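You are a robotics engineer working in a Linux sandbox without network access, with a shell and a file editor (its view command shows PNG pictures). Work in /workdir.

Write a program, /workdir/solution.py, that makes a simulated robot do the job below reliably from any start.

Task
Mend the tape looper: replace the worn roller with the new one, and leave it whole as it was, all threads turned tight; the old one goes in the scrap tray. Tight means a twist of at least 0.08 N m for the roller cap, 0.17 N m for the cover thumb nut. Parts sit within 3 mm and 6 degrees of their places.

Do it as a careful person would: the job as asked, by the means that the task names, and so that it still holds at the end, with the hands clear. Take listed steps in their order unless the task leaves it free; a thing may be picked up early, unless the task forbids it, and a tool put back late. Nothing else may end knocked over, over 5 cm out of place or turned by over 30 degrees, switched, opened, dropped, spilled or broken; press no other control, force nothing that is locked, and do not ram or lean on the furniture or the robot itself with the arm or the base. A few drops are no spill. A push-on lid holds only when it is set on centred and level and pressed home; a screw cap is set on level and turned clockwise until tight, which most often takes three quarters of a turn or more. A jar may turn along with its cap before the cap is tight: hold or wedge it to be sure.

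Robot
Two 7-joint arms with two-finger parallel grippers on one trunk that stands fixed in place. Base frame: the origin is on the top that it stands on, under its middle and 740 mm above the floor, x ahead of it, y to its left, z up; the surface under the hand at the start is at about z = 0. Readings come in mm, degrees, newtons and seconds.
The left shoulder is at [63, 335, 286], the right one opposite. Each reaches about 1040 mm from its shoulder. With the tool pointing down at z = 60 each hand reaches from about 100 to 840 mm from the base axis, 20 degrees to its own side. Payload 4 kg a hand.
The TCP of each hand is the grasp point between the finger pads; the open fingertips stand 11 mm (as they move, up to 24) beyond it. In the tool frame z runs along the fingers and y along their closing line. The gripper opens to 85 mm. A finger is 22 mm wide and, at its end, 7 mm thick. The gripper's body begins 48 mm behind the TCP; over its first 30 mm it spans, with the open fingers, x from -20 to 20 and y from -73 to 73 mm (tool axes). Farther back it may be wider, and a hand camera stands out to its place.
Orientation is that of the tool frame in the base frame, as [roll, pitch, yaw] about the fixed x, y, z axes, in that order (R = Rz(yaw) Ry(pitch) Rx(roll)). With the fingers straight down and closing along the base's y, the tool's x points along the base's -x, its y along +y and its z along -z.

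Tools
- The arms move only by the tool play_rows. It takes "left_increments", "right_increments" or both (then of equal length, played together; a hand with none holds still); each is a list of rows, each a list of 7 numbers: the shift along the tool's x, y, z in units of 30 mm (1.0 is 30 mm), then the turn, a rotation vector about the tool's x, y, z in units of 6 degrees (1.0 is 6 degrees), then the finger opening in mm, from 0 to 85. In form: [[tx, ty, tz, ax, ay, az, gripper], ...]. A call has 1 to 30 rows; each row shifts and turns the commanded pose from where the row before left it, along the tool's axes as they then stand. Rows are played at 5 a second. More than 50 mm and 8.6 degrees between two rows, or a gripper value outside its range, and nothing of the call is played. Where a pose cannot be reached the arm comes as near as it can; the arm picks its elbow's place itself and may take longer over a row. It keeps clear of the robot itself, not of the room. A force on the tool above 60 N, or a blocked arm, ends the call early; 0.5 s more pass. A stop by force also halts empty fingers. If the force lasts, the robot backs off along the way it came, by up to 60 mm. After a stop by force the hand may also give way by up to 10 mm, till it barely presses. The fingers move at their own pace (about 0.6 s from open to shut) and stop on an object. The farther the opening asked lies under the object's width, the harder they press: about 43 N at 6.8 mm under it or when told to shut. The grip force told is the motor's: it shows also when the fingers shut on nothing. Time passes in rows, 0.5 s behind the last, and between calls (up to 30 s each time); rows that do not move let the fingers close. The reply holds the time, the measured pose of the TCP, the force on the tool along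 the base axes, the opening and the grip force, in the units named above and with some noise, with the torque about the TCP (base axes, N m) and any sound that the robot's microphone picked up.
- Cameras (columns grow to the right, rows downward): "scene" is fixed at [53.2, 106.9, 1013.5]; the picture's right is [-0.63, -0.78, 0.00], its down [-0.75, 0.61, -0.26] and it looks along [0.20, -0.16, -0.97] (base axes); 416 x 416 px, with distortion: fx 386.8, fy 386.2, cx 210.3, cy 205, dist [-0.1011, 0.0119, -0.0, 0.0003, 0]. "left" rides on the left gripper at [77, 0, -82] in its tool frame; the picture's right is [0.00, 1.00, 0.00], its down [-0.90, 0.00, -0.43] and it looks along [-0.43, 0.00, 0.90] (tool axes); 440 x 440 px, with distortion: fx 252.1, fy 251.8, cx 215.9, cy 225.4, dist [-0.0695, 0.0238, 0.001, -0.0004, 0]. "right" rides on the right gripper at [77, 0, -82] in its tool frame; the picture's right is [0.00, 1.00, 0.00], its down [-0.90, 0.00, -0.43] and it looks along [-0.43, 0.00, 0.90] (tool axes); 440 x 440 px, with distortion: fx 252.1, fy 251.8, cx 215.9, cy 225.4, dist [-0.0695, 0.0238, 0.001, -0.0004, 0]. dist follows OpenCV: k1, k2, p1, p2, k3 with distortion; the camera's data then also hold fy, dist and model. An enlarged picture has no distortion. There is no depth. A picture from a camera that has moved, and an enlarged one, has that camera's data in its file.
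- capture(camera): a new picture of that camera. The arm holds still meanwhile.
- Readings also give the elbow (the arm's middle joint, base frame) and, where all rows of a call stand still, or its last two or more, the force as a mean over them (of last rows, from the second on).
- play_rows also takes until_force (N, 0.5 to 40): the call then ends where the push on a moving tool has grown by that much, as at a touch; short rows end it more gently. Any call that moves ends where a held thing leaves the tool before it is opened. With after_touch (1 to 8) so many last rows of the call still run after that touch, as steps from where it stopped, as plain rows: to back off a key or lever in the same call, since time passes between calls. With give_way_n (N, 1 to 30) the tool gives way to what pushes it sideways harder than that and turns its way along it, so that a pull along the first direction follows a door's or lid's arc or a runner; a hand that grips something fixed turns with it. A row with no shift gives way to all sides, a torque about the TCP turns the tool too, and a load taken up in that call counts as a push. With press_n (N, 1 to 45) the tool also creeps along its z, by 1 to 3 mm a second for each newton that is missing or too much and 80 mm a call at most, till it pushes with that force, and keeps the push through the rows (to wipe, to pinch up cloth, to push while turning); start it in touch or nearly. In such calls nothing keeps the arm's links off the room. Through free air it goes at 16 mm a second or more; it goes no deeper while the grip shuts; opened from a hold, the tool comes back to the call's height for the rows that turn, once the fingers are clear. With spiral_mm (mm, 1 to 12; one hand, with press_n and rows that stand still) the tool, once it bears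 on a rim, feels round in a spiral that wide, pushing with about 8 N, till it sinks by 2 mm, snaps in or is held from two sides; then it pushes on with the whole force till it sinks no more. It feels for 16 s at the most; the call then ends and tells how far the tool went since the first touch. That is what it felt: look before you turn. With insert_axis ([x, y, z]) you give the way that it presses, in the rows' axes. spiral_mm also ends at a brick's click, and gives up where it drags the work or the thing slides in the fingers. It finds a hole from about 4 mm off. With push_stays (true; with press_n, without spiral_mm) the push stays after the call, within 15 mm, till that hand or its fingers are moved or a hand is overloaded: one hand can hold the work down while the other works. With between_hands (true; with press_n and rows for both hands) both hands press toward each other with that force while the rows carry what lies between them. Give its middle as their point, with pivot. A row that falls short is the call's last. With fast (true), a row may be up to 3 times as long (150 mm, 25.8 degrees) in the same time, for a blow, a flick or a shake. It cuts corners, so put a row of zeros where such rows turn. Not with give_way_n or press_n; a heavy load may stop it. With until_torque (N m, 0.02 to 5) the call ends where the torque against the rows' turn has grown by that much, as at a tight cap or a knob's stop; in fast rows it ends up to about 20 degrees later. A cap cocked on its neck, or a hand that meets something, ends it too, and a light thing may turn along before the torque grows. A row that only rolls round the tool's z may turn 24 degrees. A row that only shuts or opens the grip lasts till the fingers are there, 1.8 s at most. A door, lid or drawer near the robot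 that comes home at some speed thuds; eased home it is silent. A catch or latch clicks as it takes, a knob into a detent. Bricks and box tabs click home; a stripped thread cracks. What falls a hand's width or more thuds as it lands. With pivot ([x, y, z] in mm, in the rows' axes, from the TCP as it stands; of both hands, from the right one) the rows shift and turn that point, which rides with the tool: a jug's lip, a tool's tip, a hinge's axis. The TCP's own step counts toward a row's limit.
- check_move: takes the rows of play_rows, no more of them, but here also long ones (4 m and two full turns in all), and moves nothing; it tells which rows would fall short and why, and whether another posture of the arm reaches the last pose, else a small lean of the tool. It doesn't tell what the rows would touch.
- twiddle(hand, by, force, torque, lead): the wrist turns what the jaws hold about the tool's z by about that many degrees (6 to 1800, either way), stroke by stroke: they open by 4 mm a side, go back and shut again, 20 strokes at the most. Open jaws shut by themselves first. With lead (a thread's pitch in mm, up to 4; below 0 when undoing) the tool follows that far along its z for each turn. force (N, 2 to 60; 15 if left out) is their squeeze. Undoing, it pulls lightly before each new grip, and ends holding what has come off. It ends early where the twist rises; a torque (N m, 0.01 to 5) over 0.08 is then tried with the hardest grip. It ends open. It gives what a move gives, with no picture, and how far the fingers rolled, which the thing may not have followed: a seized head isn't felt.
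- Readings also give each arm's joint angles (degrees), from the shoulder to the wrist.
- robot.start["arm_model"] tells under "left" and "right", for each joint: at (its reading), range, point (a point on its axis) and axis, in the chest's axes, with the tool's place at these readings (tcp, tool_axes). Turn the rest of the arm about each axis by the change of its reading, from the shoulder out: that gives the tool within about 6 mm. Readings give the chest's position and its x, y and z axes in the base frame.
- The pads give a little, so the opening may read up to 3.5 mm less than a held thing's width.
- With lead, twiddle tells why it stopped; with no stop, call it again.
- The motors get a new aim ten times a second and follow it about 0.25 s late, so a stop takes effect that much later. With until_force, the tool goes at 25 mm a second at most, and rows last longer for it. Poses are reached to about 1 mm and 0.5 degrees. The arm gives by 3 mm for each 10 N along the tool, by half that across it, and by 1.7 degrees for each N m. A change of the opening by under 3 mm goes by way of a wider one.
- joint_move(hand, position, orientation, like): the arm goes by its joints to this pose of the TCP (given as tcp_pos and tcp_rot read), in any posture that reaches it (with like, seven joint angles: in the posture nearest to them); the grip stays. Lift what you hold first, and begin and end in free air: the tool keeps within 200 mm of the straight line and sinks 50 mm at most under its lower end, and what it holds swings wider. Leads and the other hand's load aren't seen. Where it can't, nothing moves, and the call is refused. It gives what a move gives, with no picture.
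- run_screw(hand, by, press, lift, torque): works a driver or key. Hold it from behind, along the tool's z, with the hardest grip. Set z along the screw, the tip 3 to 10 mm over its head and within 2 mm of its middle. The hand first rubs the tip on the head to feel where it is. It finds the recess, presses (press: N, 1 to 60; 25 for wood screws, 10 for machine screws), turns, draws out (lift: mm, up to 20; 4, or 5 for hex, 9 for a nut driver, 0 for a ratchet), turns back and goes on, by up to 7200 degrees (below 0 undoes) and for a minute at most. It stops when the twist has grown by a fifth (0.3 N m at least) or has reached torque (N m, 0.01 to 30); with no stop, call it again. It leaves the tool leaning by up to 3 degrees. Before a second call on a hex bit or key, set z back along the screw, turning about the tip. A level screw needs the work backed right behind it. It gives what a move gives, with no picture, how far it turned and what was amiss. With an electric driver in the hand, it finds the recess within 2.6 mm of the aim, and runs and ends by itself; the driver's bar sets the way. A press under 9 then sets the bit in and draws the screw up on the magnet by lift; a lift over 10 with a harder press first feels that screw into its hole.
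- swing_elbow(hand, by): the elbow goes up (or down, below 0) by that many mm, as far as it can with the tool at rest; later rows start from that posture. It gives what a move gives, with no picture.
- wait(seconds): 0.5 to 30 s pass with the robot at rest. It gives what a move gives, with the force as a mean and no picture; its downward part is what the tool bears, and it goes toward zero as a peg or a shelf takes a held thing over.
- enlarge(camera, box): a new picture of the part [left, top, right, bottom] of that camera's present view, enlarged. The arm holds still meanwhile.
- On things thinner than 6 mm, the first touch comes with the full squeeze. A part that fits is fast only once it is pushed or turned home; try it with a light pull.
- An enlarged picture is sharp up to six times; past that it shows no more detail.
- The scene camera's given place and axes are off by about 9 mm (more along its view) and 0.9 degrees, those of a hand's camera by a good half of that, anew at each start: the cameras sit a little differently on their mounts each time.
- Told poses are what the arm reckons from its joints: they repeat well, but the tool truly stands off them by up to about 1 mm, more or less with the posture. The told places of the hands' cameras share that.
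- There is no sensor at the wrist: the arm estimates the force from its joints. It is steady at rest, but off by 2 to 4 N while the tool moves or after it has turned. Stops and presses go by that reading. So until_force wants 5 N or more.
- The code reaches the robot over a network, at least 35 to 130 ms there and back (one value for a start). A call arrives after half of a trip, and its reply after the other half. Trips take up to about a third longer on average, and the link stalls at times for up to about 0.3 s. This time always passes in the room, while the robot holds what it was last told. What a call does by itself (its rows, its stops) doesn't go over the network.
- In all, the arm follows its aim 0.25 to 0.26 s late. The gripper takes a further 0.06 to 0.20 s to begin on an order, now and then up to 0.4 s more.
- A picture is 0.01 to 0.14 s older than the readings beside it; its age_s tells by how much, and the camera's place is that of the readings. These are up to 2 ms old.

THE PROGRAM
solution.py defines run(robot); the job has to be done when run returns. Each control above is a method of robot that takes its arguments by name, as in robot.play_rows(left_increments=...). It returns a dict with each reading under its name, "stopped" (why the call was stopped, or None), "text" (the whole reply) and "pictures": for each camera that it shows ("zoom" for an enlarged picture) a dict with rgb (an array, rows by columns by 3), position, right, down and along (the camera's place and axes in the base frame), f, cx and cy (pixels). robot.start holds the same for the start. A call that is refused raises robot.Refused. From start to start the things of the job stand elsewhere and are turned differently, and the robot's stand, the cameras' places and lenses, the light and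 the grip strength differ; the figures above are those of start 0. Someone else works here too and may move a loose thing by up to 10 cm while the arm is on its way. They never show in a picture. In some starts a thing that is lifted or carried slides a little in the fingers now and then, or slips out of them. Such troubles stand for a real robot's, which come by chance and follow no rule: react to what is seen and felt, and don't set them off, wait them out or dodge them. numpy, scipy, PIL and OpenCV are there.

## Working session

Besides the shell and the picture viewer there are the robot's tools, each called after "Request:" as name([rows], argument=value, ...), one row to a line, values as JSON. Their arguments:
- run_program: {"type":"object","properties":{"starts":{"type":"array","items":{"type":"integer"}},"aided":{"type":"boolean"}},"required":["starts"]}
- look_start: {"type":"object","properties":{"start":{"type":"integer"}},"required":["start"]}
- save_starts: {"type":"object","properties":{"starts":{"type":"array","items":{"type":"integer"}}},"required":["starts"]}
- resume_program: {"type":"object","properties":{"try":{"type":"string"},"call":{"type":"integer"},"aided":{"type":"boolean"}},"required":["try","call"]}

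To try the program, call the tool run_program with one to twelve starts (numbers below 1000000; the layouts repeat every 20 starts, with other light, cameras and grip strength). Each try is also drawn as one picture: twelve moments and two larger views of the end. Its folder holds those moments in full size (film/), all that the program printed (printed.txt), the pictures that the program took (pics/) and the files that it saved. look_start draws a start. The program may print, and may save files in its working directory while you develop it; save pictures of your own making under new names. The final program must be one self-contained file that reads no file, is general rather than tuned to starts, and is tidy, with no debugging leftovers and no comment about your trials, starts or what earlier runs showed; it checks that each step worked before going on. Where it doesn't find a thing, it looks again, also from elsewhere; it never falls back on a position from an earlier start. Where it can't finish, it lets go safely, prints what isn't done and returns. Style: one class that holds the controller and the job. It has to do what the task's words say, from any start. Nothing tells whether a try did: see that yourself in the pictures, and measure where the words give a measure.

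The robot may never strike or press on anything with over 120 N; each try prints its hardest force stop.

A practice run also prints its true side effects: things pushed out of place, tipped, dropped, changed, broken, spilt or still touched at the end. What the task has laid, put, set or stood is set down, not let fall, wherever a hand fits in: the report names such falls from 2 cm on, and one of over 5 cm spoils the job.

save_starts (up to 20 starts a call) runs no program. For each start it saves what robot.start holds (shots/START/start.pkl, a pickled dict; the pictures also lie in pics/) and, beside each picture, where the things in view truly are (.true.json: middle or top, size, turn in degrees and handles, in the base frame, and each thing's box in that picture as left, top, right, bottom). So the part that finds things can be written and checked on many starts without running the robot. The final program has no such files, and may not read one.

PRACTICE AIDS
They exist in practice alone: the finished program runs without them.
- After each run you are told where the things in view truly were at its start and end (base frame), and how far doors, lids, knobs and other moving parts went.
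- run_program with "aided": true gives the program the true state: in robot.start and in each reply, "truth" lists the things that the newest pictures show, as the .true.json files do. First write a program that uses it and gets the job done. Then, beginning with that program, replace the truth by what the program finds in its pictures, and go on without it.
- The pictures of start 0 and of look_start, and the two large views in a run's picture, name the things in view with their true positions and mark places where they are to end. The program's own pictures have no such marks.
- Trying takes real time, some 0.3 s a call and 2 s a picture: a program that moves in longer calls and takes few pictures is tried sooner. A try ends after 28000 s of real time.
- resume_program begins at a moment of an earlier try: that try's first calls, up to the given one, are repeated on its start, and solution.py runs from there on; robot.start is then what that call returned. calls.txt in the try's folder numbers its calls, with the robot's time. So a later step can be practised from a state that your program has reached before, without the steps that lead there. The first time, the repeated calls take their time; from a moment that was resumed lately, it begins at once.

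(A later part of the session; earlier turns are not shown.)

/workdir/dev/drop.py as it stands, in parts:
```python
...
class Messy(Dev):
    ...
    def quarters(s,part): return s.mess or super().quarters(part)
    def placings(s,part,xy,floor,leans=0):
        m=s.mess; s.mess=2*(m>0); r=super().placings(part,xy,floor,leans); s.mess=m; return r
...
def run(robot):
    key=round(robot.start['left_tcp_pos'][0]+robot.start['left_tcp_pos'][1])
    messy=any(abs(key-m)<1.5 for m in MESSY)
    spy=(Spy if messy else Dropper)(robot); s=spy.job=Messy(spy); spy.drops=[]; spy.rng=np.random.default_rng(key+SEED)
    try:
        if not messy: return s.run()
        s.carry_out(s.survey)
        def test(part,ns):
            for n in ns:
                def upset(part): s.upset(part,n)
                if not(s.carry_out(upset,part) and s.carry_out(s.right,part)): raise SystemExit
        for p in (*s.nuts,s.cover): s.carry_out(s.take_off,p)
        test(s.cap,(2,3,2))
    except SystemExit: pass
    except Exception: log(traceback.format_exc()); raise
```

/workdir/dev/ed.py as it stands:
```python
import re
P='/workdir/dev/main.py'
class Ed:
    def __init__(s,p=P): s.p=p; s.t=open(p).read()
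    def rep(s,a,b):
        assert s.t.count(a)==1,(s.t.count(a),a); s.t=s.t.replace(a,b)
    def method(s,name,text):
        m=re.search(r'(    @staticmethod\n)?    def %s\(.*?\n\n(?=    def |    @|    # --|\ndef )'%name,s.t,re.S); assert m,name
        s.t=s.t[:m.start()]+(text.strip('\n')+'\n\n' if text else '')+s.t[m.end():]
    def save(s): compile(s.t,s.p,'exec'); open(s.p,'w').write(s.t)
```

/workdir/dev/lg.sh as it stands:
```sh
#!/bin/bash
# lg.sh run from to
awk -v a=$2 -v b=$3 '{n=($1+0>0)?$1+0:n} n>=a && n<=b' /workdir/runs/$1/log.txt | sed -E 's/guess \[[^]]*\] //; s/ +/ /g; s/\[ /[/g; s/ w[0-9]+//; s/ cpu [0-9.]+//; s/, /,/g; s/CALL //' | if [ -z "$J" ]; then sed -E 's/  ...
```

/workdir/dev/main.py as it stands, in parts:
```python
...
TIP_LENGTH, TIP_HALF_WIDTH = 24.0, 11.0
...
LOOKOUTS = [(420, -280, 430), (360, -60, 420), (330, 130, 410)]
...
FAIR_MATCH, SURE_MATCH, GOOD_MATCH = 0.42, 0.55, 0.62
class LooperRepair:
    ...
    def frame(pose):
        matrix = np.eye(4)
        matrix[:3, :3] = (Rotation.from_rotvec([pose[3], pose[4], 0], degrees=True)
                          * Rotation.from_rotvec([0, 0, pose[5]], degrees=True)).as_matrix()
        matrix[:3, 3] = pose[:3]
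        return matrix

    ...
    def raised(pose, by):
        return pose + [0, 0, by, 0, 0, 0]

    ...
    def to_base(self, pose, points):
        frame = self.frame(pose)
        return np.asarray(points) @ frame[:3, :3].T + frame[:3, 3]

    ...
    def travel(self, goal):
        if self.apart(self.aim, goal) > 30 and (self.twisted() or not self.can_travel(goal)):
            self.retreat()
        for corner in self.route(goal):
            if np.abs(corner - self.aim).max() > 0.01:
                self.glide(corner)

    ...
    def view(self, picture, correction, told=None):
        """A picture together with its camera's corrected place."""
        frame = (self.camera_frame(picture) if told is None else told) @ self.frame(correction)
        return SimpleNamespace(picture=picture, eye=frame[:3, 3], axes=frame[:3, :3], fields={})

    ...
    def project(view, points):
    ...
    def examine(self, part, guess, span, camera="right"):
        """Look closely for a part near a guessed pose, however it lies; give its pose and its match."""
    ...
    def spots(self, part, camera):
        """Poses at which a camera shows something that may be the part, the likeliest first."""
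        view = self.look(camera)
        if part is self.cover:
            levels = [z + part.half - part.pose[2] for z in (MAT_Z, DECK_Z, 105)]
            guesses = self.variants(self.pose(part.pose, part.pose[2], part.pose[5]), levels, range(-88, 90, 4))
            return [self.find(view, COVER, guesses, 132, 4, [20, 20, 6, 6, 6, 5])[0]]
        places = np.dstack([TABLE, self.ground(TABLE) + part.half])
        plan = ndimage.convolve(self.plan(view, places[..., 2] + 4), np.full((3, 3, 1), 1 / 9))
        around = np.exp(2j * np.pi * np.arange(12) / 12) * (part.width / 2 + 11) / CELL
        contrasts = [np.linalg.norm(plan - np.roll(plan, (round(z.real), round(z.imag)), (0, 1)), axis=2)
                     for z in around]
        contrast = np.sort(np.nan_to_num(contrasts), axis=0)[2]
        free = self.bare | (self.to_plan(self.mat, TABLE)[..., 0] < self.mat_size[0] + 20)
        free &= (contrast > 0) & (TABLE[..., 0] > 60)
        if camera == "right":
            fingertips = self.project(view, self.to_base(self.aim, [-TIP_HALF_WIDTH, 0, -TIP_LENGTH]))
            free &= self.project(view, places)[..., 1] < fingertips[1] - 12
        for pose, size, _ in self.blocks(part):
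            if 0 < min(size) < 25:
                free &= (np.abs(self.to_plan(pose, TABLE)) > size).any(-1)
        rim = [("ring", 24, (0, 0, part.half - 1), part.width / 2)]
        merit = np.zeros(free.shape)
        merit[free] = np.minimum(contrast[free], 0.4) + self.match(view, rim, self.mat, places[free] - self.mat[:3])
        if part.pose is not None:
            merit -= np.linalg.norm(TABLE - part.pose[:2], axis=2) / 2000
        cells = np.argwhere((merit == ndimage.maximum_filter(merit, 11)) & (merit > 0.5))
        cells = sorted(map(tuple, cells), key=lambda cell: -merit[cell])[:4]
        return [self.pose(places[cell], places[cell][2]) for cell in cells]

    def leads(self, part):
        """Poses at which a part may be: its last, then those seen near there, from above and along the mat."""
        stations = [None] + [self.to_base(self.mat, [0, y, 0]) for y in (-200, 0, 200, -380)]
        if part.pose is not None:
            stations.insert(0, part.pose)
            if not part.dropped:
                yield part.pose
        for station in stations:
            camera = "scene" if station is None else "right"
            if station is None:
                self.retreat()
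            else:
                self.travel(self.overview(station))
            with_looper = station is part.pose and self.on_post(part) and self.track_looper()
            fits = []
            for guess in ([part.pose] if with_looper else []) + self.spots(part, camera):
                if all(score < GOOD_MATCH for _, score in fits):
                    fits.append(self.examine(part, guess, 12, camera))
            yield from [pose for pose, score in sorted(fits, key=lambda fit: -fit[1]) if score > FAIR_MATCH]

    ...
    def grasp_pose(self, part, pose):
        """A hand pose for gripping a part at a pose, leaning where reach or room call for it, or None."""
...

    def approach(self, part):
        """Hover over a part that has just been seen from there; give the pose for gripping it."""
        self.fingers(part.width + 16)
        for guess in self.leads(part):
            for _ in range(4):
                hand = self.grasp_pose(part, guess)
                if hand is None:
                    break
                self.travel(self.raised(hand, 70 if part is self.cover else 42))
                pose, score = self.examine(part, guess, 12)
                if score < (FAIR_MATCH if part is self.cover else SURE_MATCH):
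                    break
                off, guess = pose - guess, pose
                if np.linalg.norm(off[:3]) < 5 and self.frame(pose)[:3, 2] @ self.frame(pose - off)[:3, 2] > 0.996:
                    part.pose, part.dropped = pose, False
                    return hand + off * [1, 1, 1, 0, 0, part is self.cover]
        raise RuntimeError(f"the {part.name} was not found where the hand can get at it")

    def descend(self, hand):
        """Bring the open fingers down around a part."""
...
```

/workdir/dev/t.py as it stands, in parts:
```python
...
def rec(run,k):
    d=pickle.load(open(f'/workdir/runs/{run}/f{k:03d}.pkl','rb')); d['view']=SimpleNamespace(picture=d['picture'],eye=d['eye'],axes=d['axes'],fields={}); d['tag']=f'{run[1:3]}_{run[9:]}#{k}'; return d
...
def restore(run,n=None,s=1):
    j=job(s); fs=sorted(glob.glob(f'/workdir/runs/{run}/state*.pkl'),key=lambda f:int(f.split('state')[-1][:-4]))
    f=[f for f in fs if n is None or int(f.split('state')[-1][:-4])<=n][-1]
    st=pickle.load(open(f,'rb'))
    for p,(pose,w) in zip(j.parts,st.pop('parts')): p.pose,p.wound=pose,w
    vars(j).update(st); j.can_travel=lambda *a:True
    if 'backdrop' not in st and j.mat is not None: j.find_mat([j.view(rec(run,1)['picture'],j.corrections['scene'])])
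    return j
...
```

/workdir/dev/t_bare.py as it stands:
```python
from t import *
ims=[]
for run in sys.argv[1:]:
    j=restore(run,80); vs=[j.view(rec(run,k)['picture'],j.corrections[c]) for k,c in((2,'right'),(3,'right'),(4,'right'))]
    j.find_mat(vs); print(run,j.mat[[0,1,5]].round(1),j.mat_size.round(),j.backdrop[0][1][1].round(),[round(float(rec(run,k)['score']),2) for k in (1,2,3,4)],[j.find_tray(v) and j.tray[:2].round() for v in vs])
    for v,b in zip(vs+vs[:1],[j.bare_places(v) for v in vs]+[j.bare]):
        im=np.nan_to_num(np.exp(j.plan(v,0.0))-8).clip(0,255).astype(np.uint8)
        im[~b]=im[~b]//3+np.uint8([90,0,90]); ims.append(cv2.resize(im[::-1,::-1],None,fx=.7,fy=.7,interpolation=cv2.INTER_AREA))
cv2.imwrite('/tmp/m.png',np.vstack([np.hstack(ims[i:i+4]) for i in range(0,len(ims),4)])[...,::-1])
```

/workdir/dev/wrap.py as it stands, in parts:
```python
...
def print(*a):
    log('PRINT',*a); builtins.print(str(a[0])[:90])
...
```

```bash
cd /workdir; sed -i 's/floor,leans=0)/floor,leans=(0,))/' dev/drop.py; sed -i "s/except Exception: log(traceback.format_exc()); raise/except Exception as e: log(traceback.format_exc()); builtins.print('CRASH',repr(e)[:80])/" dev/drop.py dev/wrap.py
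python3 dev/t_bare.py 017_start{1000,31,23,1006,1008,1010,1015,1003} | sed 's/array//g' | cut -c5-130; for s in 1008 1015; do W=120 dev/lg.sh 017_start$s 33 75 | grep "EXAM\|SPOTS"; echo; done
```

```text
start1000 [340.5  30.    0. ] [160. 396.] 236.0 [0.64, 0.42, 0.65, 0.55] [False, ([406., 295.]), ([406., 299.])]
start31 [340.5  30.    0. ] [161. 396.] 239.0 [0.43, 0.4, 0.66, 0.54] [False, ([405., 296.]), ([405., 298.])]
start23 [291.3  81.    0.3] [161. 397.] 242.0 [0.66, 0.35, 0.56, 0.54] [False, False, ([356., 349.])]
start1006 [340.5  79.5   0. ] [161. 395.] 239.0 [0.42, 0.34, 0.61, 0.62] [False, False, ([404., 348.])]
start1008 [340.5 -69.    0. ] [161. 396.] 236.0 [0.66, 0.5, 0.62, 0.56] [False, ([404., 198.]), ([404., 199.])]
start1010 [289.5  30.    0. ] [161. 396.] 240.0 [0.64, 0.38, 0.56, 0.52] [False, ([357., 295.]), ([356., 298.])]
start1015 [340.5 -70.5   0. ] [161. 395.] 236.0 [0.67, 0.45, 0.65, 0.56] [False, ([405., 198.]), ([404., 199.])]
start1003 [289.5  79.5   0. ] [161. 395.] 239.0 [0.68, 0.38, 0.54, 0.53] [False, ([356., 338.]), ([355., 347.])]
37 SPOTS [171. -156. 8.] [237. 363. 8.] [366. 234. 21.] [237. -504. 8.]
38 EXAM new roller scene [169.2 -158.09 14.87 -0.45 -31.68 165. ] 0.81
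43 EXAM new roller right [168.88 -157.45 12.33 -0.27 -18.7 180. ] 0.81
48 EXAM new roller right [168.77 -156.4 14.19 7.36 -26.82 195. ] 0.75
53 EXAM new roller right [168.57 -157.12 12.7 -0.4 -20.39 180. ] 0.72
58 EXAM new roller right [169.01 -157.31 14.19 0.65 -27.84 180. ] 0.83
62 SPOTS [201. -135. 17.] [237. -144. 66.] [168. -159. 8.] [282. -159. 110.]
63 EXAM new roller right [202.51 -137.77 16.63 -0.03 -0.1 -0. ] 0.00
64 EXAM new roller right [268.62 -155.98 109.61 0.03 0.04 -0. ] 0.00
65 EXAM new roller right [168.88 -157.42 14.89 -0.08 -31.79 180. ] 0.67
70 EXAM new roller right [168.92 -156.93 14.32 5.83 -27.94 195. ] 0.82
75 EXAM new roller right [169.02 -157.1 14. 1.25 -26.78 180. ] 0.83

37 SPOTS [219. -327. 17.] [375. 24. 66.] [258. 3. 110.] [408. -180. 17.]
38 EXAM new roller scene [221.29 -328.66 16.63 -0.09 -0.04 0. ] 0.89
43 EXAM new roller right [231.17 -335.99 16.61 -0.02 0.04 -0. ] 0.07
47 SPOTS [204. -138. 17.] [237. -147. 66.] [237. -177. 66.] [282. -156. 110.]
48 EXAM new roller right [205.19 -139.96 16.61 0.03 -0.01 0. ] 0.00
49 EXAM new roller right [270.01 -154.45 109.61 -0.02 0.03 -0. ] 0.00
50 EXAM new roller right [243.79 -184.72 69.06 91.28 -0.14 270. ] 0.46
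51 EXAM new roller right [285.42 -155.9 109.62 0.08 0.02 0. ] 0.23
54 SPOTS [282. 0. 110.] [66. -48. 8.] [63. -18. 8.] [258. 3. 110.]
55 EXAM new roller right [288.11 10.18 115.05 -87.62 0.35 90. ] 0.50
56 EXAM new roller right [56.24 -46.33 7.61 -0.03 -0.02 -0. ] 0.00
57 EXAM new roller right [69.87 -15.46 7.61 0. -0.05 0. ] 0.00
58 EXAM new roller right [258.66 10.2 115.1 -87.49 0.02 90. ] 0.45
61 SPOTS [369. 234. 21.] [366. 165. 21.] [384. 45. 66.] [444. 165. 21.]
62 EXAM new roller right [370.26 235.89 20.61 0.03 -0. -0. ] 0.00
63 EXAM new roller right [373.9 162.49 20.61 0.02 0.04 0. ] 0.00
64 EXAM new roller right [383.32 41.62 71.77 38.72 -12.17 255. ] 0.23
65 EXAM new roller right [439.48 164.12 20.61 -0.03 0.02 -0. ] 0.00
68 SPOTS [231. -261. 17.]
69 EXAM new roller right [230.88 -261.89 16.68 0.16 0.22 -0. ] 0.90
74 EXAM new roller right [231.37 -262.61 16.7 -0. 0.35 -0. ] 0.91
```

```bash
cd /workdir; cat > /tmp/e.py <<'EOF'
import sys; sys.path.insert(0,'dev')
from ed import *
e=Ed()
e.rep('''            fingertips = self.project(view, self.to_base(self.aim, [-TIP_HALF_WIDTH, 0, -TIP_LENGTH]))
            free &= self.project(view, places)[..., 1] < fingertips[1] - 12
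''','''            tips = self.project(view, self.to_base(self.aim, [(-TIP_HALF_WIDTH, y, -11) for y in (-42, 42)]))
            u, v = np.moveaxis(self.project(view, places), -1, 0)
            free &= (v < tips[:, 1].min() - 12) | ((u > tips[:, 0].min() + 12) & (u < tips[:, 0].max() - 12))
''')
e.rep('''        stations = [None] + [self.to_base(self.mat, [0, y, 0]) for y in (-200, 0, 200, -380)]
''','''        stations = [None] + [self.to_base(self.mat, [0, y, 0]) for y in (-220, 0, 220, -380)]
''')
e.rep('''            camera = "scene" if station is None else "right"
''','''            camera, self.opening = "scene" if station is None else "right", 85.0
''')
e.method("approach",'''
    def approach(self, part):
        """Hover over a part that has just been seen from there; give the pose for gripping it."""
        for guess in self.leads(part):
            for leeway in (5, 8, 11, 14):
                hand, self.opening = self.grasp_pose(part, guess), part.width + 16
                if hand is None:
                    break
                self.travel(self.raised(hand, 70 if part is self.cover else 42))
                pose, score = self.examine(part, guess, 12)
                if score < (FAIR_MATCH if part is self.cover else SURE_MATCH):
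                    break
                aligned = self.frame(pose)[:3, 2] @ self.frame(guess)[:3, 2]
                off, guess = pose - guess, pose
                if np.linalg.norm(off[:3]) < 5 and abs(aligned) > np.cos(np.radians(leeway)):
                    part.pose, part.dropped = pose, False
                    return hand + off * [1, 1, 1, 0, 0, part is self.cover]
        raise RuntimeError(f"the {part.name} was not found where the hand can get at it")
''')
e.save()
EOF
python3 /tmp/e.py; cat > /tmp/a.py <<'EOF'
import sys; sys.path.insert(0,'/workdir/dev')
from t import *
for s in (1008,1003,1016):
  j=restore(f'017_start{s}',33)
  for k in (2,3):
    d=rec(f'017_start{s}',k); v=j.view(d['picture'],j.corrections['right']); j.look=lambda *a:v; j.aim=j.pose(LOOKOUTS[k-2],LOOKOUTS[k-2][2],-180); j.new.pose=None
    print(s,*[p[:3].round() for p in j.spots(j.new,'right')])
EOF
python3 /tmp/a.py; (cat dev/main.py dev/wrap.py dev/drop.py; echo "MESSY=(715,); RATE=0.01; MAXDROP=1; SEED=1; CAP_CALLS=1200") > solution.py; python3 -c "import solution"
```

```text
1008 [ 171. -156.    8.] [246.  30.  66.] [219.  66.  17.] [ 213. -123.   17.]
1008 [ 171. -156.    8.] [ 240. -501.    8.] [ 282. -153.  110.] [282.   0. 110.]
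1003 [ 147. -150.   17.] [342. -36.  66.] [255.  45.  66.] [  96. -375.    8.]
1003 [ 144. -144.   17.] [165.   9.  17.] [165. 201.  17.] [198. 171.  66.]
1016 [ 213. -123.   17.] [210.  69.  17.] [255.  21.  66.] [168. -87.   8.]
1016 [180. -90.  17.] [ 102. -372.    8.] [ 282. -153.  110.] [ 240. -510.    8.]
```

Request:
run_program(starts=[1000,31,23,1006,1005,1017,1002,1008,1010,1015], aided=true)

```text
start 1000: the program ran to its end; ended at 1064 s after 695 calls; force stops 0; side effects: none; picture: runs/018_start1000/film.png
truly, at the start (base frame, mm): new roller middle [243.0, -247.0, 17.0], turned -175.0 degrees; roller cover middle [270.0, 23.0, 109.0], turned -90.0 degrees; cover thumb nut middle [270.0, 102.0, 110.0], turned -90.0 degrees; cover thumb nut middle [270.0, -55.0, 110.0], turned -90.0 degrees; scrap tray top [405.0, 300.0, 13.0], turned -90.0 degrees; tape looper leaflet middle [616.0, 8.0, 133.0], turned -90.0 degrees; scrap tray middle [405.0, 300.0, 20.0], turned -90.0 degrees; tape looper middle [310.0, 30.0, 61.0], turned -90.0 degrees; repair project board middle [340.0, 30.0, 5.0], turned -90.0 degrees
truly, at the end (base frame, mm): new roller middle [243.0, -247.0, 17.0], turned -175.0 degrees; roller cover middle [429.0, -226.0, 20.0], turned -90.0 degrees; roller cap middle [290.0, -159.0, 16.0], turned -102.0 degrees; cover thumb nut middle [252.0, 221.0, 17.0], turned 147.0 degrees; cover thumb nut middle [359.0, -193.0, 17.0], turned 129.0 degrees; worn roller middle [266.0, 5.0, 75.0], turned -90.0 degrees; scrap tray top [405.0, 300.0, 13.0], turned -90.0 degrees; tape looper middle [311.0, 30.0, 61.0], turned -90.0 degrees; repair project board middle [340.0, 30.0, 5.0], turned -90.0 degrees;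 tape looper leaflet middle [616.0, 8.0, 133.0], turned -90.0 degrees
Setback: the arm was stopped (stopped in row 1 (right hand): the held thing left the tool;

start 31: the program ran to its end; ended at 1049 s after 625 calls; force stops 0; side effects: none; picture: runs/018_start31/film.png
truly, at the start (base frame, mm): new roller middle [182.0, -155.0, 17.0], turned -56.0 degrees; roller cover middle [270.0, 24.0, 109.0], turned -90.0 degrees; cover thumb nut middle [270.0, 102.0, 110.0], turned -90.0 degrees; cover thumb nut middle [270.0, -55.0, 110.0], turned -90.0 degrees; worn roller middle [265.0, 5.0, 75.0], turned -90.0 degrees; scrap tray top [405.0, 300.0, 13.0], turned -90.0 degrees; tape looper middle [310.0, 30.0, 61.0], turned -90.0 degrees; repair project board middle [340.0, 30.0, 5.0], turned -90.0 degrees; scrap tray middle [405.0, 300.0, 20.0], turned -90.0 degrees; tape looper leaflet middle [613.0, 30.0, 133.0], turned -90.0 degrees
truly, at the end (base frame, mm): new roller middle [264.0, 4.0, 75.0], turned -65.0 degrees; roller cover middle [269.0, 23.0, 109.0], turned -90.0 degrees; cover thumb nut middle [345.0, -162.0, 17.0], turned 106.0 degrees; cover thumb nut middle [269.0, -56.0, 110.0], turned -156.0 degrees; scrap tray top [405.0, 300.0, 13.0], turned -90.0 degrees; tape looper middle [309.0, 29.0, 61.0], turned -90.0 degrees; repair project board middle [340.0, 29.0, 5.0], turned -90.0 degrees; tape looper leaflet middle [613.0, 30.0, 133.0], turned -90.0 degrees; scrap tray middle [405.0, 300.0, 20.0], turned -90.0 degrees
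Setback: the left thumb nut left the fingers.
Setback: the roller cap left the fingers.
Setback: the roller cap was not found where the hand can get at it.
Setback: the worn roller left the fingers.
Setback: the arm fell short of its aim.
Setback: the arm fell short of its aim.
Setback: the arm fell short of its aim.
Setback: the arm fell short of its aim.
Setback: the arm fell short of its aim.
Setback: the arm fell short of its aim.
Setback: the arm fell short of its aim.
Setback: the arm fell short of its aim.
Not done: screw the right thumb nut tight; screw the left thumb nut tight; see that the wo

start 23: the program ran to its end; ended at 1297 s after 771 calls; force stops 0; side effects: none; picture: runs/018_start23/film.png
truly, at the start (base frame, mm): new roller middle [139.0, -146.0, 17.0], turned 134.0 degrees; roller cover middle [220.0, 73.0, 109.0], turned -90.0 degrees; cover thumb nut middle [220.0, 152.0, 110.0], turned -90.0 degrees; cover thumb nut middle [220.0, -5.0, 110.0], turned -90.0 degrees; scrap tray top [355.0, 350.0, 13.0], turned -90.0 degrees; tape looper leaflet middle [563.0, 80.0, 133.0], turned -90.0 degrees; tape looper middle [260.0, 80.0, 61.0], turned -90.0 degrees; scrap tray middle [355.0, 350.0, 20.0], turned -90.0 degrees; repair project board middle [290.0, 80.0, 5.0], turned -90.0 degrees
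truly, at the end (base frame, mm): roller cover middle [220.0, 75.0, 109.0], turned -90.0 degrees; cover thumb nut middle [221.0, 153.0, 110.0], turned -154.0 degrees; cover thumb nut middle [220.0, -4.0, 110.0], turned -127.0 degrees; worn roller middle [356.0, 352.0, 21.0], turned -128.0 degrees; scrap tray top [355.0, 350.0, 13.0], turned -90.0 degrees
Setback: the roller cap left the fingers.
Setback: the new roller left the fingers.
Setback: the right thumb nut left the fingers.
Setback: the left thumb nut left the fingers.
The tape looper is mended.

start 1006: the program ran to its end; ended at 1091 s after 656 calls; force stops 0; side effects: none; picture: runs/018_start1006/film.png
truly, at the start (base frame, mm): new roller middle [289.0, -159.0, 17.0], turned -144.0 degrees; roller cover middle [270.0, 73.0, 109.0], turned -90.0 degrees; cover thumb nut middle [270.0, 152.0, 110.0], turned -90.0 degrees; cover thumb nut middle [270.0, -5.0, 110.0], turned -90.0 degrees; worn roller middle [265.0, 55.0, 75.0], turned -90.0 degrees; scrap tray top [405.0, 350.0, 13.0], turned -90.0 degrees; scrap tray middle [405.0, 350.0, 20.0], turned -90.0 degrees; tape looper middle [310.0, 80.0, 61.0], turned -90.0 degrees; repair project board middle [340.0, 80.0, 5.0], turned -90.0 degrees; tape looper leaflet middle [617.0, 72.0, 133.0], turned -89.0 degrees
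truly, at the end (base frame, mm): new roller middle [263.0, 54.0, 75.0], turned -117.0 degrees; roller cover middle [268.0, 72.0, 109.0], turned -91.0 degrees; cover thumb nut middle [269.0, 151.0, 110.0], turned -144.0 degrees; cover thumb nut middle [268.0, -6.0, 110.0], turned -68.0 degrees; worn roller middle [405.0, 352.0, 21.0], turned -131.0 degrees; scrap tray top [405.0, 350.0, 13.0], turned -90.0 degrees
Setback: the right thumb nut left the fingers.
Setback: the cover left the fingers.
Setback: the roller cap left the fingers.
Setback: the new roller left the fingers.
The tape looper is mended.

start 1005: the program ran to its end; ended at 1208 s after 707 calls; force stops 0; side effects: none; picture: runs/018_start1005/film.png
truly, at the start (base frame, mm): new roller middle [299.0, -225.0, 17.0], turned -49.0 degrees; roller cover middle [220.0, -27.0, 109.0], turned -90.0 degrees; cover thumb nut middle [220.0, 52.0, 110.0], turned -90.0 degrees; cover thumb nut middle [220.0, -105.0, 110.0], turned -90.0 degrees; scrap tray top [355.0, 250.0, 13.0], turned -90.0 degrees; tape looper leaflet middle [563.0, -20.0, 133.0], turned -90.0 degrees; scrap tray middle [355.0, 250.0, 20.0], turned -90.0 degrees; tape looper middle [260.0, -20.0, 61.0], turned -90.0 degrees; repair project board middle [290.0, -20.0, 5.0], turned -90.0 degrees
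truly, at the end (base frame, mm): roller cover middle [222.0, -27.0, 109.0], turned -90.0 degrees; cover thumb nut middle [221.0, 52.0, 110.0], turned -148.0 degrees; cover thumb nut middle [221.0, -105.0, 110.0], turned -127.0 degrees; worn roller middle [354.0, 250.0, 21.0], turned -42.0 degrees; scrap tray top [355.0, 251.0, 13.0], turned -90.0 degrees
Setback: the left thumb nut left the fingers.
Setback: the cover left the fingers.
Setback: the roller cap left the fingers.
The tape looper is mended.

start 1017: the program ran to its end; ended at 1272 s after 735 calls; force stops 0; side effects: none; picture: runs/018_start1017/film.png
truly, at the start (base frame, mm): new roller middle [263.0, -211.0, 17.0], turned -17.0 degrees; roller cover middle [220.0, -26.0, 109.0], turned -90.0 degrees; cover thumb nut middle [220.0, 52.0, 110.0], turned -90.0 degrees; cover thumb nut middle [220.0, -105.0, 110.0], turned -90.0 degrees; scrap tray top [355.0, 250.0, 13.0], turned -90.0 degrees; scrap tray middle [355.0, 250.0, 20.0], turned -90.0 degrees; tape looper leaflet middle [563.0, -20.0, 133.0], turned -90.0 degrees; tape looper middle [260.0, -20.0, 61.0], turned -90.0 degrees; repair project board middle [290.0, -20.0, 5.0], turned -90.0 degrees
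truly, at the end (base frame, mm): roller cover middle [220.0, -28.0, 109.0], turned -90.0 degrees; cover thumb nut middle [220.0, 51.0, 110.0], turned 106.0 degrees; cover thumb nut middle [221.0, -106.0, 110.0], turned -117.0 degrees; worn roller middle [355.0, 250.0, 21.0], turned -42.0 degrees; scrap tray top [355.0, 250.0, 13.0], turned -90.0 degrees
Setback: the right thumb nut left the fingers.
Setback: the roller cap left the fingers.
Setback: the fingers did not close on the cover.
Setback: the left thumb nut left the fingers.
The tape looper is mended.

start 1002: the program ran to its end; ended at 1040 s after 586 calls; force stops 0; side effects: none; picture: runs/018_start1002/film.png
truly, at the start (base frame, mm): new roller middle [194.0, -261.0, 17.0], turned -152.0 degrees; roller cover middle [270.0, -27.0, 109.0], turned -90.0 degrees; cover thumb nut middle [270.0, 52.0, 110.0], turned -90.0 degrees; cover thumb nut middle [270.0, -105.0, 110.0], turned -90.0 degrees; scrap tray top [405.0, 250.0, 13.0], turned -90.0 degrees; tape looper leaflet middle [613.0, -20.0, 133.0], turned -90.0 degrees; scrap tray middle [405.0, 250.0, 20.0], turned -90.0 degrees; tape looper middle [310.0, -20.0, 61.0], turned -90.0 degrees; repair project board middle [340.0, -20.0, 5.0], turned -90.0 degrees
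truly, at the end (base frame, mm): roller cover middle [269.0, -25.0, 109.0], turned -90.0 degrees; cover thumb nut middle [269.0, 53.0, 110.0], turned -147.0 degrees; cover thumb nut middle [268.0, -104.0, 110.0], turned -130.0 degrees; worn roller middle [402.0, 252.0, 21.0], turned -135.0 degrees; scrap tray top [405.0, 250.0, 13.0], turned -90.0 degrees
Setback: the new roller left the fingers.
The tape looper is mended.

start 1008: the program ran to its end; ended at 1116 s after 630 calls; force stops 0; side effects: none; picture: runs/018_start1008/film.png
truly, at the start (base frame, mm): new roller middle [170.0, -157.0, 15.0], turned -29.0 degrees; roller cover middle [270.0, -77.0, 109.0], turned -90.0 degrees; cover thumb nut middle [270.0, 2.0, 110.0], turned -90.0 degrees; cover thumb nut middle [270.0, -155.0, 110.0], turned -90.0 degrees; scrap tray top [405.0, 200.0, 13.0], turned -90.0 degrees; scrap tray middle [405.0, 200.0, 20.0], turned -90.0 degrees; tape looper middle [310.0, -70.0, 61.0], turned -90.0 degrees; repair project board middle [340.0, -70.0, 5.0], turned -90.0 degrees; tape looper leaflet middle [613.0, -70.0, 133.0], turned -90.0 degrees
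truly, at the end (base frame, mm): new roller middle [262.0, -95.0, 75.0], turned -23.0 degrees; roller cover middle [266.0, -77.0, 109.0], turned -90.0 degrees; cover thumb nut middle [266.0, 2.0, 110.0], turned -156.0 degrees; cover thumb nut middle [268.0, -155.0, 110.0], turned -147.0 degrees; worn roller middle [404.0, 199.0, 21.0], turned -137.0 degrees; scrap tray top [405.0, 200.0, 13.0], turned -90.0 degrees
Setback: the roller cap left the fingers.
Setback: the new roller left the fingers.
The tape looper is mended.

start 1010: the program ran to its end; ended at 1112 s after 604 calls; force stops 0; side effects: none; picture: runs/018_start1010/film.png
truly, at the start (base frame, mm): new roller middle [274.0, -130.0, 17.0], turned 124.0 degrees; roller cover middle [220.0, 23.0, 109.0], turned -90.0 degrees; cover thumb nut middle [220.0, 102.0, 110.0], turned -90.0 degrees; cover thumb nut middle [220.0, -55.0, 110.0], turned -90.0 degrees; scrap tray top [355.0, 300.0, 13.0], turned -90.0 degrees; tape looper leaflet middle [570.0, 34.0, 133.0], turned -90.0 degrees; tape looper middle [260.0, 30.0, 61.0], turned -90.0 degrees; repair project board middle [290.0, 30.0, 5.0], turned -90.0 degrees; scrap tray middle [355.0, 300.0, 20.0], turned -90.0 degrees
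truly, at the end (base frame, mm): roller cover middle [221.0, 22.0, 109.0], turned -90.0 degrees; cover thumb nut middle [220.0, 100.0, 110.0], turned -127.0 degrees; cover thumb nut middle [221.0, -57.0, 110.0], turned -124.0 degrees; worn roller middle [355.0, 300.0, 21.0], turned -40.0 degrees; scrap tray top [355.0, 300.0, 13.0], turned -90.0 degrees
Setback: the right thumb nut left the fingers.
Setback: the cover left the fingers.
The tape looper is mended.

start 1015: the program ran to its end; ended at 615 s after 368 calls; force stops 0; side effects: tl roller is still touched; picture: runs/018_start1015/film.png
truly, at the start (base frame, mm): new roller middle [221.0, -327.0, 17.0], turned 76.0 degrees; roller cover middle [270.0, -76.0, 109.0], turned -90.0 degrees; cover thumb nut middle [270.0, 2.0, 110.0], turned -90.0 degrees; cover thumb nut middle [270.0, -155.0, 110.0], turned -90.0 degrees; scrap tray top [405.0, 200.0, 13.0], turned -90.0 degrees; tape looper leaflet middle [624.0, -100.0, 133.0], turned -90.0 degrees; scrap tray middle [405.0, 200.0, 20.0], turned -90.0 degrees; tape looper middle [310.0, -70.0, 61.0], turned -90.0 degrees; repair project board middle [340.0, -70.0, 5.0], turned -90.0 degrees
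truly, at the end (base frame, mm): new roller middle [220.0, -328.0, 369.0], turned 76.0 degrees; roller cover middle [287.0, 186.0, 20.0], turned -90.0 degrees; roller cap middle [390.0, -382.0, 16.0], turned 157.0 degrees; cover thumb nut middle [218.0, 121.0, 17.0], turned 160.0 degrees; cover thumb nut middle [396.0, -315.0, 17.0], turned 108.0 degrees; worn roller middle [405.0, 201.0, 21.0], turned 43.0 degrees; scrap tray top [405.0, 200.0, 13.0], turned -90.0 degrees; tape looper middle [311.0, -71.0, 61.0], turned -90.0 degrees
Setback: the worn roller left the fingers.
Setback: it found no way there; nothing moved.
Setback: it found no way there; nothing moved.
Setback: it found no way there; nothing moved.
Setback: it found no way there; nothing moved.
Setback: it found no way there; nothing moved.
Setback: it found no way there; nothing moved.
Setback: it found no way there; nothing moved.
Setback: it found no way there; nothing moved.
Not done: fit the new roller; screw the roller cap tight; put the cover back; screw the ri
```

```bash
cd /workdir; ls runs | tail -20; wc -l dev/main.py; grep -n "    def " dev/main.py; cat dev/lg.sh
```

```text
017_start1003
017_start1005
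017_start1006
017_start1008
017_start1010
017_start1015
017_start1016
017_start1017
017_start23
017_start31
018_start1000
018_start1002
018_start1005
018_start1006
018_start1008
018_start1010
018_start1015
018_start1017
018_start23
018_start31
1264 dev/main.py
75:    def __init__(self, robot):
99:    def make_part(name, shape, post, post_shape, upturned=None, turns=0.0, torque=0.0, warmth=(-1.0, 9.0), **sizes):
113:    def pose(xy, z, yaw=0.0, lean=0.0):
119:    def frame(pose):
126:    def pose_of(self, frame, near_yaw=0.0):
134:    def wrap(angle, period=360.0):
138:    def raised(pose, by):
142:    def tilt(pose):
145:    def compose(self, pose, local, near_yaw=0.0):
149:    def apart(a, b):
152:    def to_base(self, pose, points):
156:    def to_plan(self, pose, points):
162:    def hand(self, side="right", near_yaw=-100.0):
170:    def easy_yaw(xy):
174:    def rows(self, poses):
181:    def play(self, rows, **options):
193:    def check_hold(self):
202:    def move(self, goal, step=40.0, pause=0, until_force=None):
221:    def settle(self, goal, step=20.0):
233:    def route(self, goal):
239:    def glide(self, goal):
248:    def travel(self, goal):
255:    def twisted(self):
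260:    def retreat(self, side="right"):
270:    def highest_elbow(self, hand):
278:    def in_reach(self, hand):
286:    def can_travel(self, goal, *onward):
291:    def lower(self, touch_z, step=1.5, force=6.0):
302:    def fingers(self, opening):
306:    def release(self, part, room=10.0):
310:    def grip(self, part, squeeze=None):
320:    def camera_frame(picture):
325:    def view(self, picture, correction, told=None):
330:    def look(self, camera="right", at=None, radius=0.0):
343:    def scale(view, point):
348:    def project(view, points):
361:    def colours(self, view, points):
367:    def plan(self, view, heights, grid=TABLE):
373:    def outline(self, view, shape, pose):
398:    def draw(self, view, shape, pose):
406:    def smoothed(view, blur):
409:    def match(self, view, shape, pose, shifts=np.zeros((1, 3)), blur=1.2):
427:    def edges(self, view, shape, pose, reach):
442:    def misfit(self, view, pose, edges):
446:    def refine(self, views, shape, pose, slack, reaches=(6, 4, 3)):
452:            def errors(trial):
459:    def find(self, view, shape, guesses, span, step, slack):
476:    def variants(pose, heights=(0,), yaws=(0,)):
481:    def blue(self, view):
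486:    def find_mat(self, views):
499:    def bare_places(self, view):
508:    def rectangle(self, points):
514:    def find_tray(self, view):
528:    def find_looper(self, views):
541:    def track_looper(self, shape=DECK, span=120, heights=(0,), yaws=range(-30, 31, 3)):
549:    def move_looper(self, pose):
556:    def blocks(self, without=None):
572:    def ground(self, points, without=None):
582:    def clearance(self, hand, opening, blocks):
597:    def best_stance(self, offers, part, least_room=2.0):
614:    def seat(self, part):
618:    def on_post(self, part):
621:    def calibrate_hand(self):
625:        def solve():
626:            def errors(x):
661:    def calibrate_scene(self, picture):
670:    def place_looper(self, right_stud, left_stud):
674:    def sight_post(self, post, shape, turn=0.0):
689:    def sight_tray(self):
701:    def may_be(self, view, part, pose):
710:    def examine(self, part, guess, span, camera="right"):
729:    def height(self, part, pose):
734:    def afloat(self, part, pose):
739:    def make_out(self, view, part, shape, guesses, span, slack):
756:    def make_out_cover(self, view, guess, span):
767:    def spots(self, part, camera):
798:    def leads(self, part):
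818:    def overview(self, xy, z=OVERVIEW_Z):
826:    def held_pose(self, part):
829:    def take_hold(self, part):
835:    def slant(part):
839:    def sight_held(self, part):
858:    def sits_well(self, part):
864:    def grasp_pose(self, part, pose):
882:    def hand_at(self, pose, tip, lean):
887:    def approach(self, part):
905:    def descend(self, hand):
914:    def fetch(self, part):
932:    def stroke(self, part, way, squeeze, first=False):
950:    def unscrew(self, part):
970:    def quarters(self, part):
974:    def placings(self, part, xy, floor, leans=(0,)):
990:    def set_down(self, part, hand):
1004:    def quarter_turn(self, part, on_side):
1021:    def parking_places(self, free, need, overhang=12):
1029:    def park(self, part):
1053:    def fetch_square(self, part):
1064:    def slide_on(self, part, top):
1085:    def hand_for(self, part, pose):
1096:    def screw_on(self, part):
1114:    def tighten(self, part):
1128:    def check_seated(self, part):
1144:    def survey(self):
1163:    def take_off(self, part):
1167:    def in_tray(self, part):
1170:    def scrap(self, part):
1182:    def keep_scrapped(self, part):
1190:    def fit(self, part):
1202:    def fit_cover(self, part):
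1213:    def back_off(self):
1220:    def rise(self):
1226:    def carry_out(self, step, *parts):
1240:    def withdraw(self):
1248:    def run(self):
#!/bin/bash
# lg.sh run from to
awk -v a=$2 -v b=$3 '{n=($1+0>0)?$1+0:n} n>=a && n<=b' /workdir/runs/$1/log.txt | sed -E 's/guess \[[^]]*\] //; s/ +/ /g; s/\[ /[/g; s/ w[0-9]+//; s/ cpu [0-9.]+//; s/, /,/g; s/CALL //' | if [ -z "$J" ]; then sed -E 's/ J \[[^]]*\]//'; else cat; fi | cut -c1-${W:-230}
```

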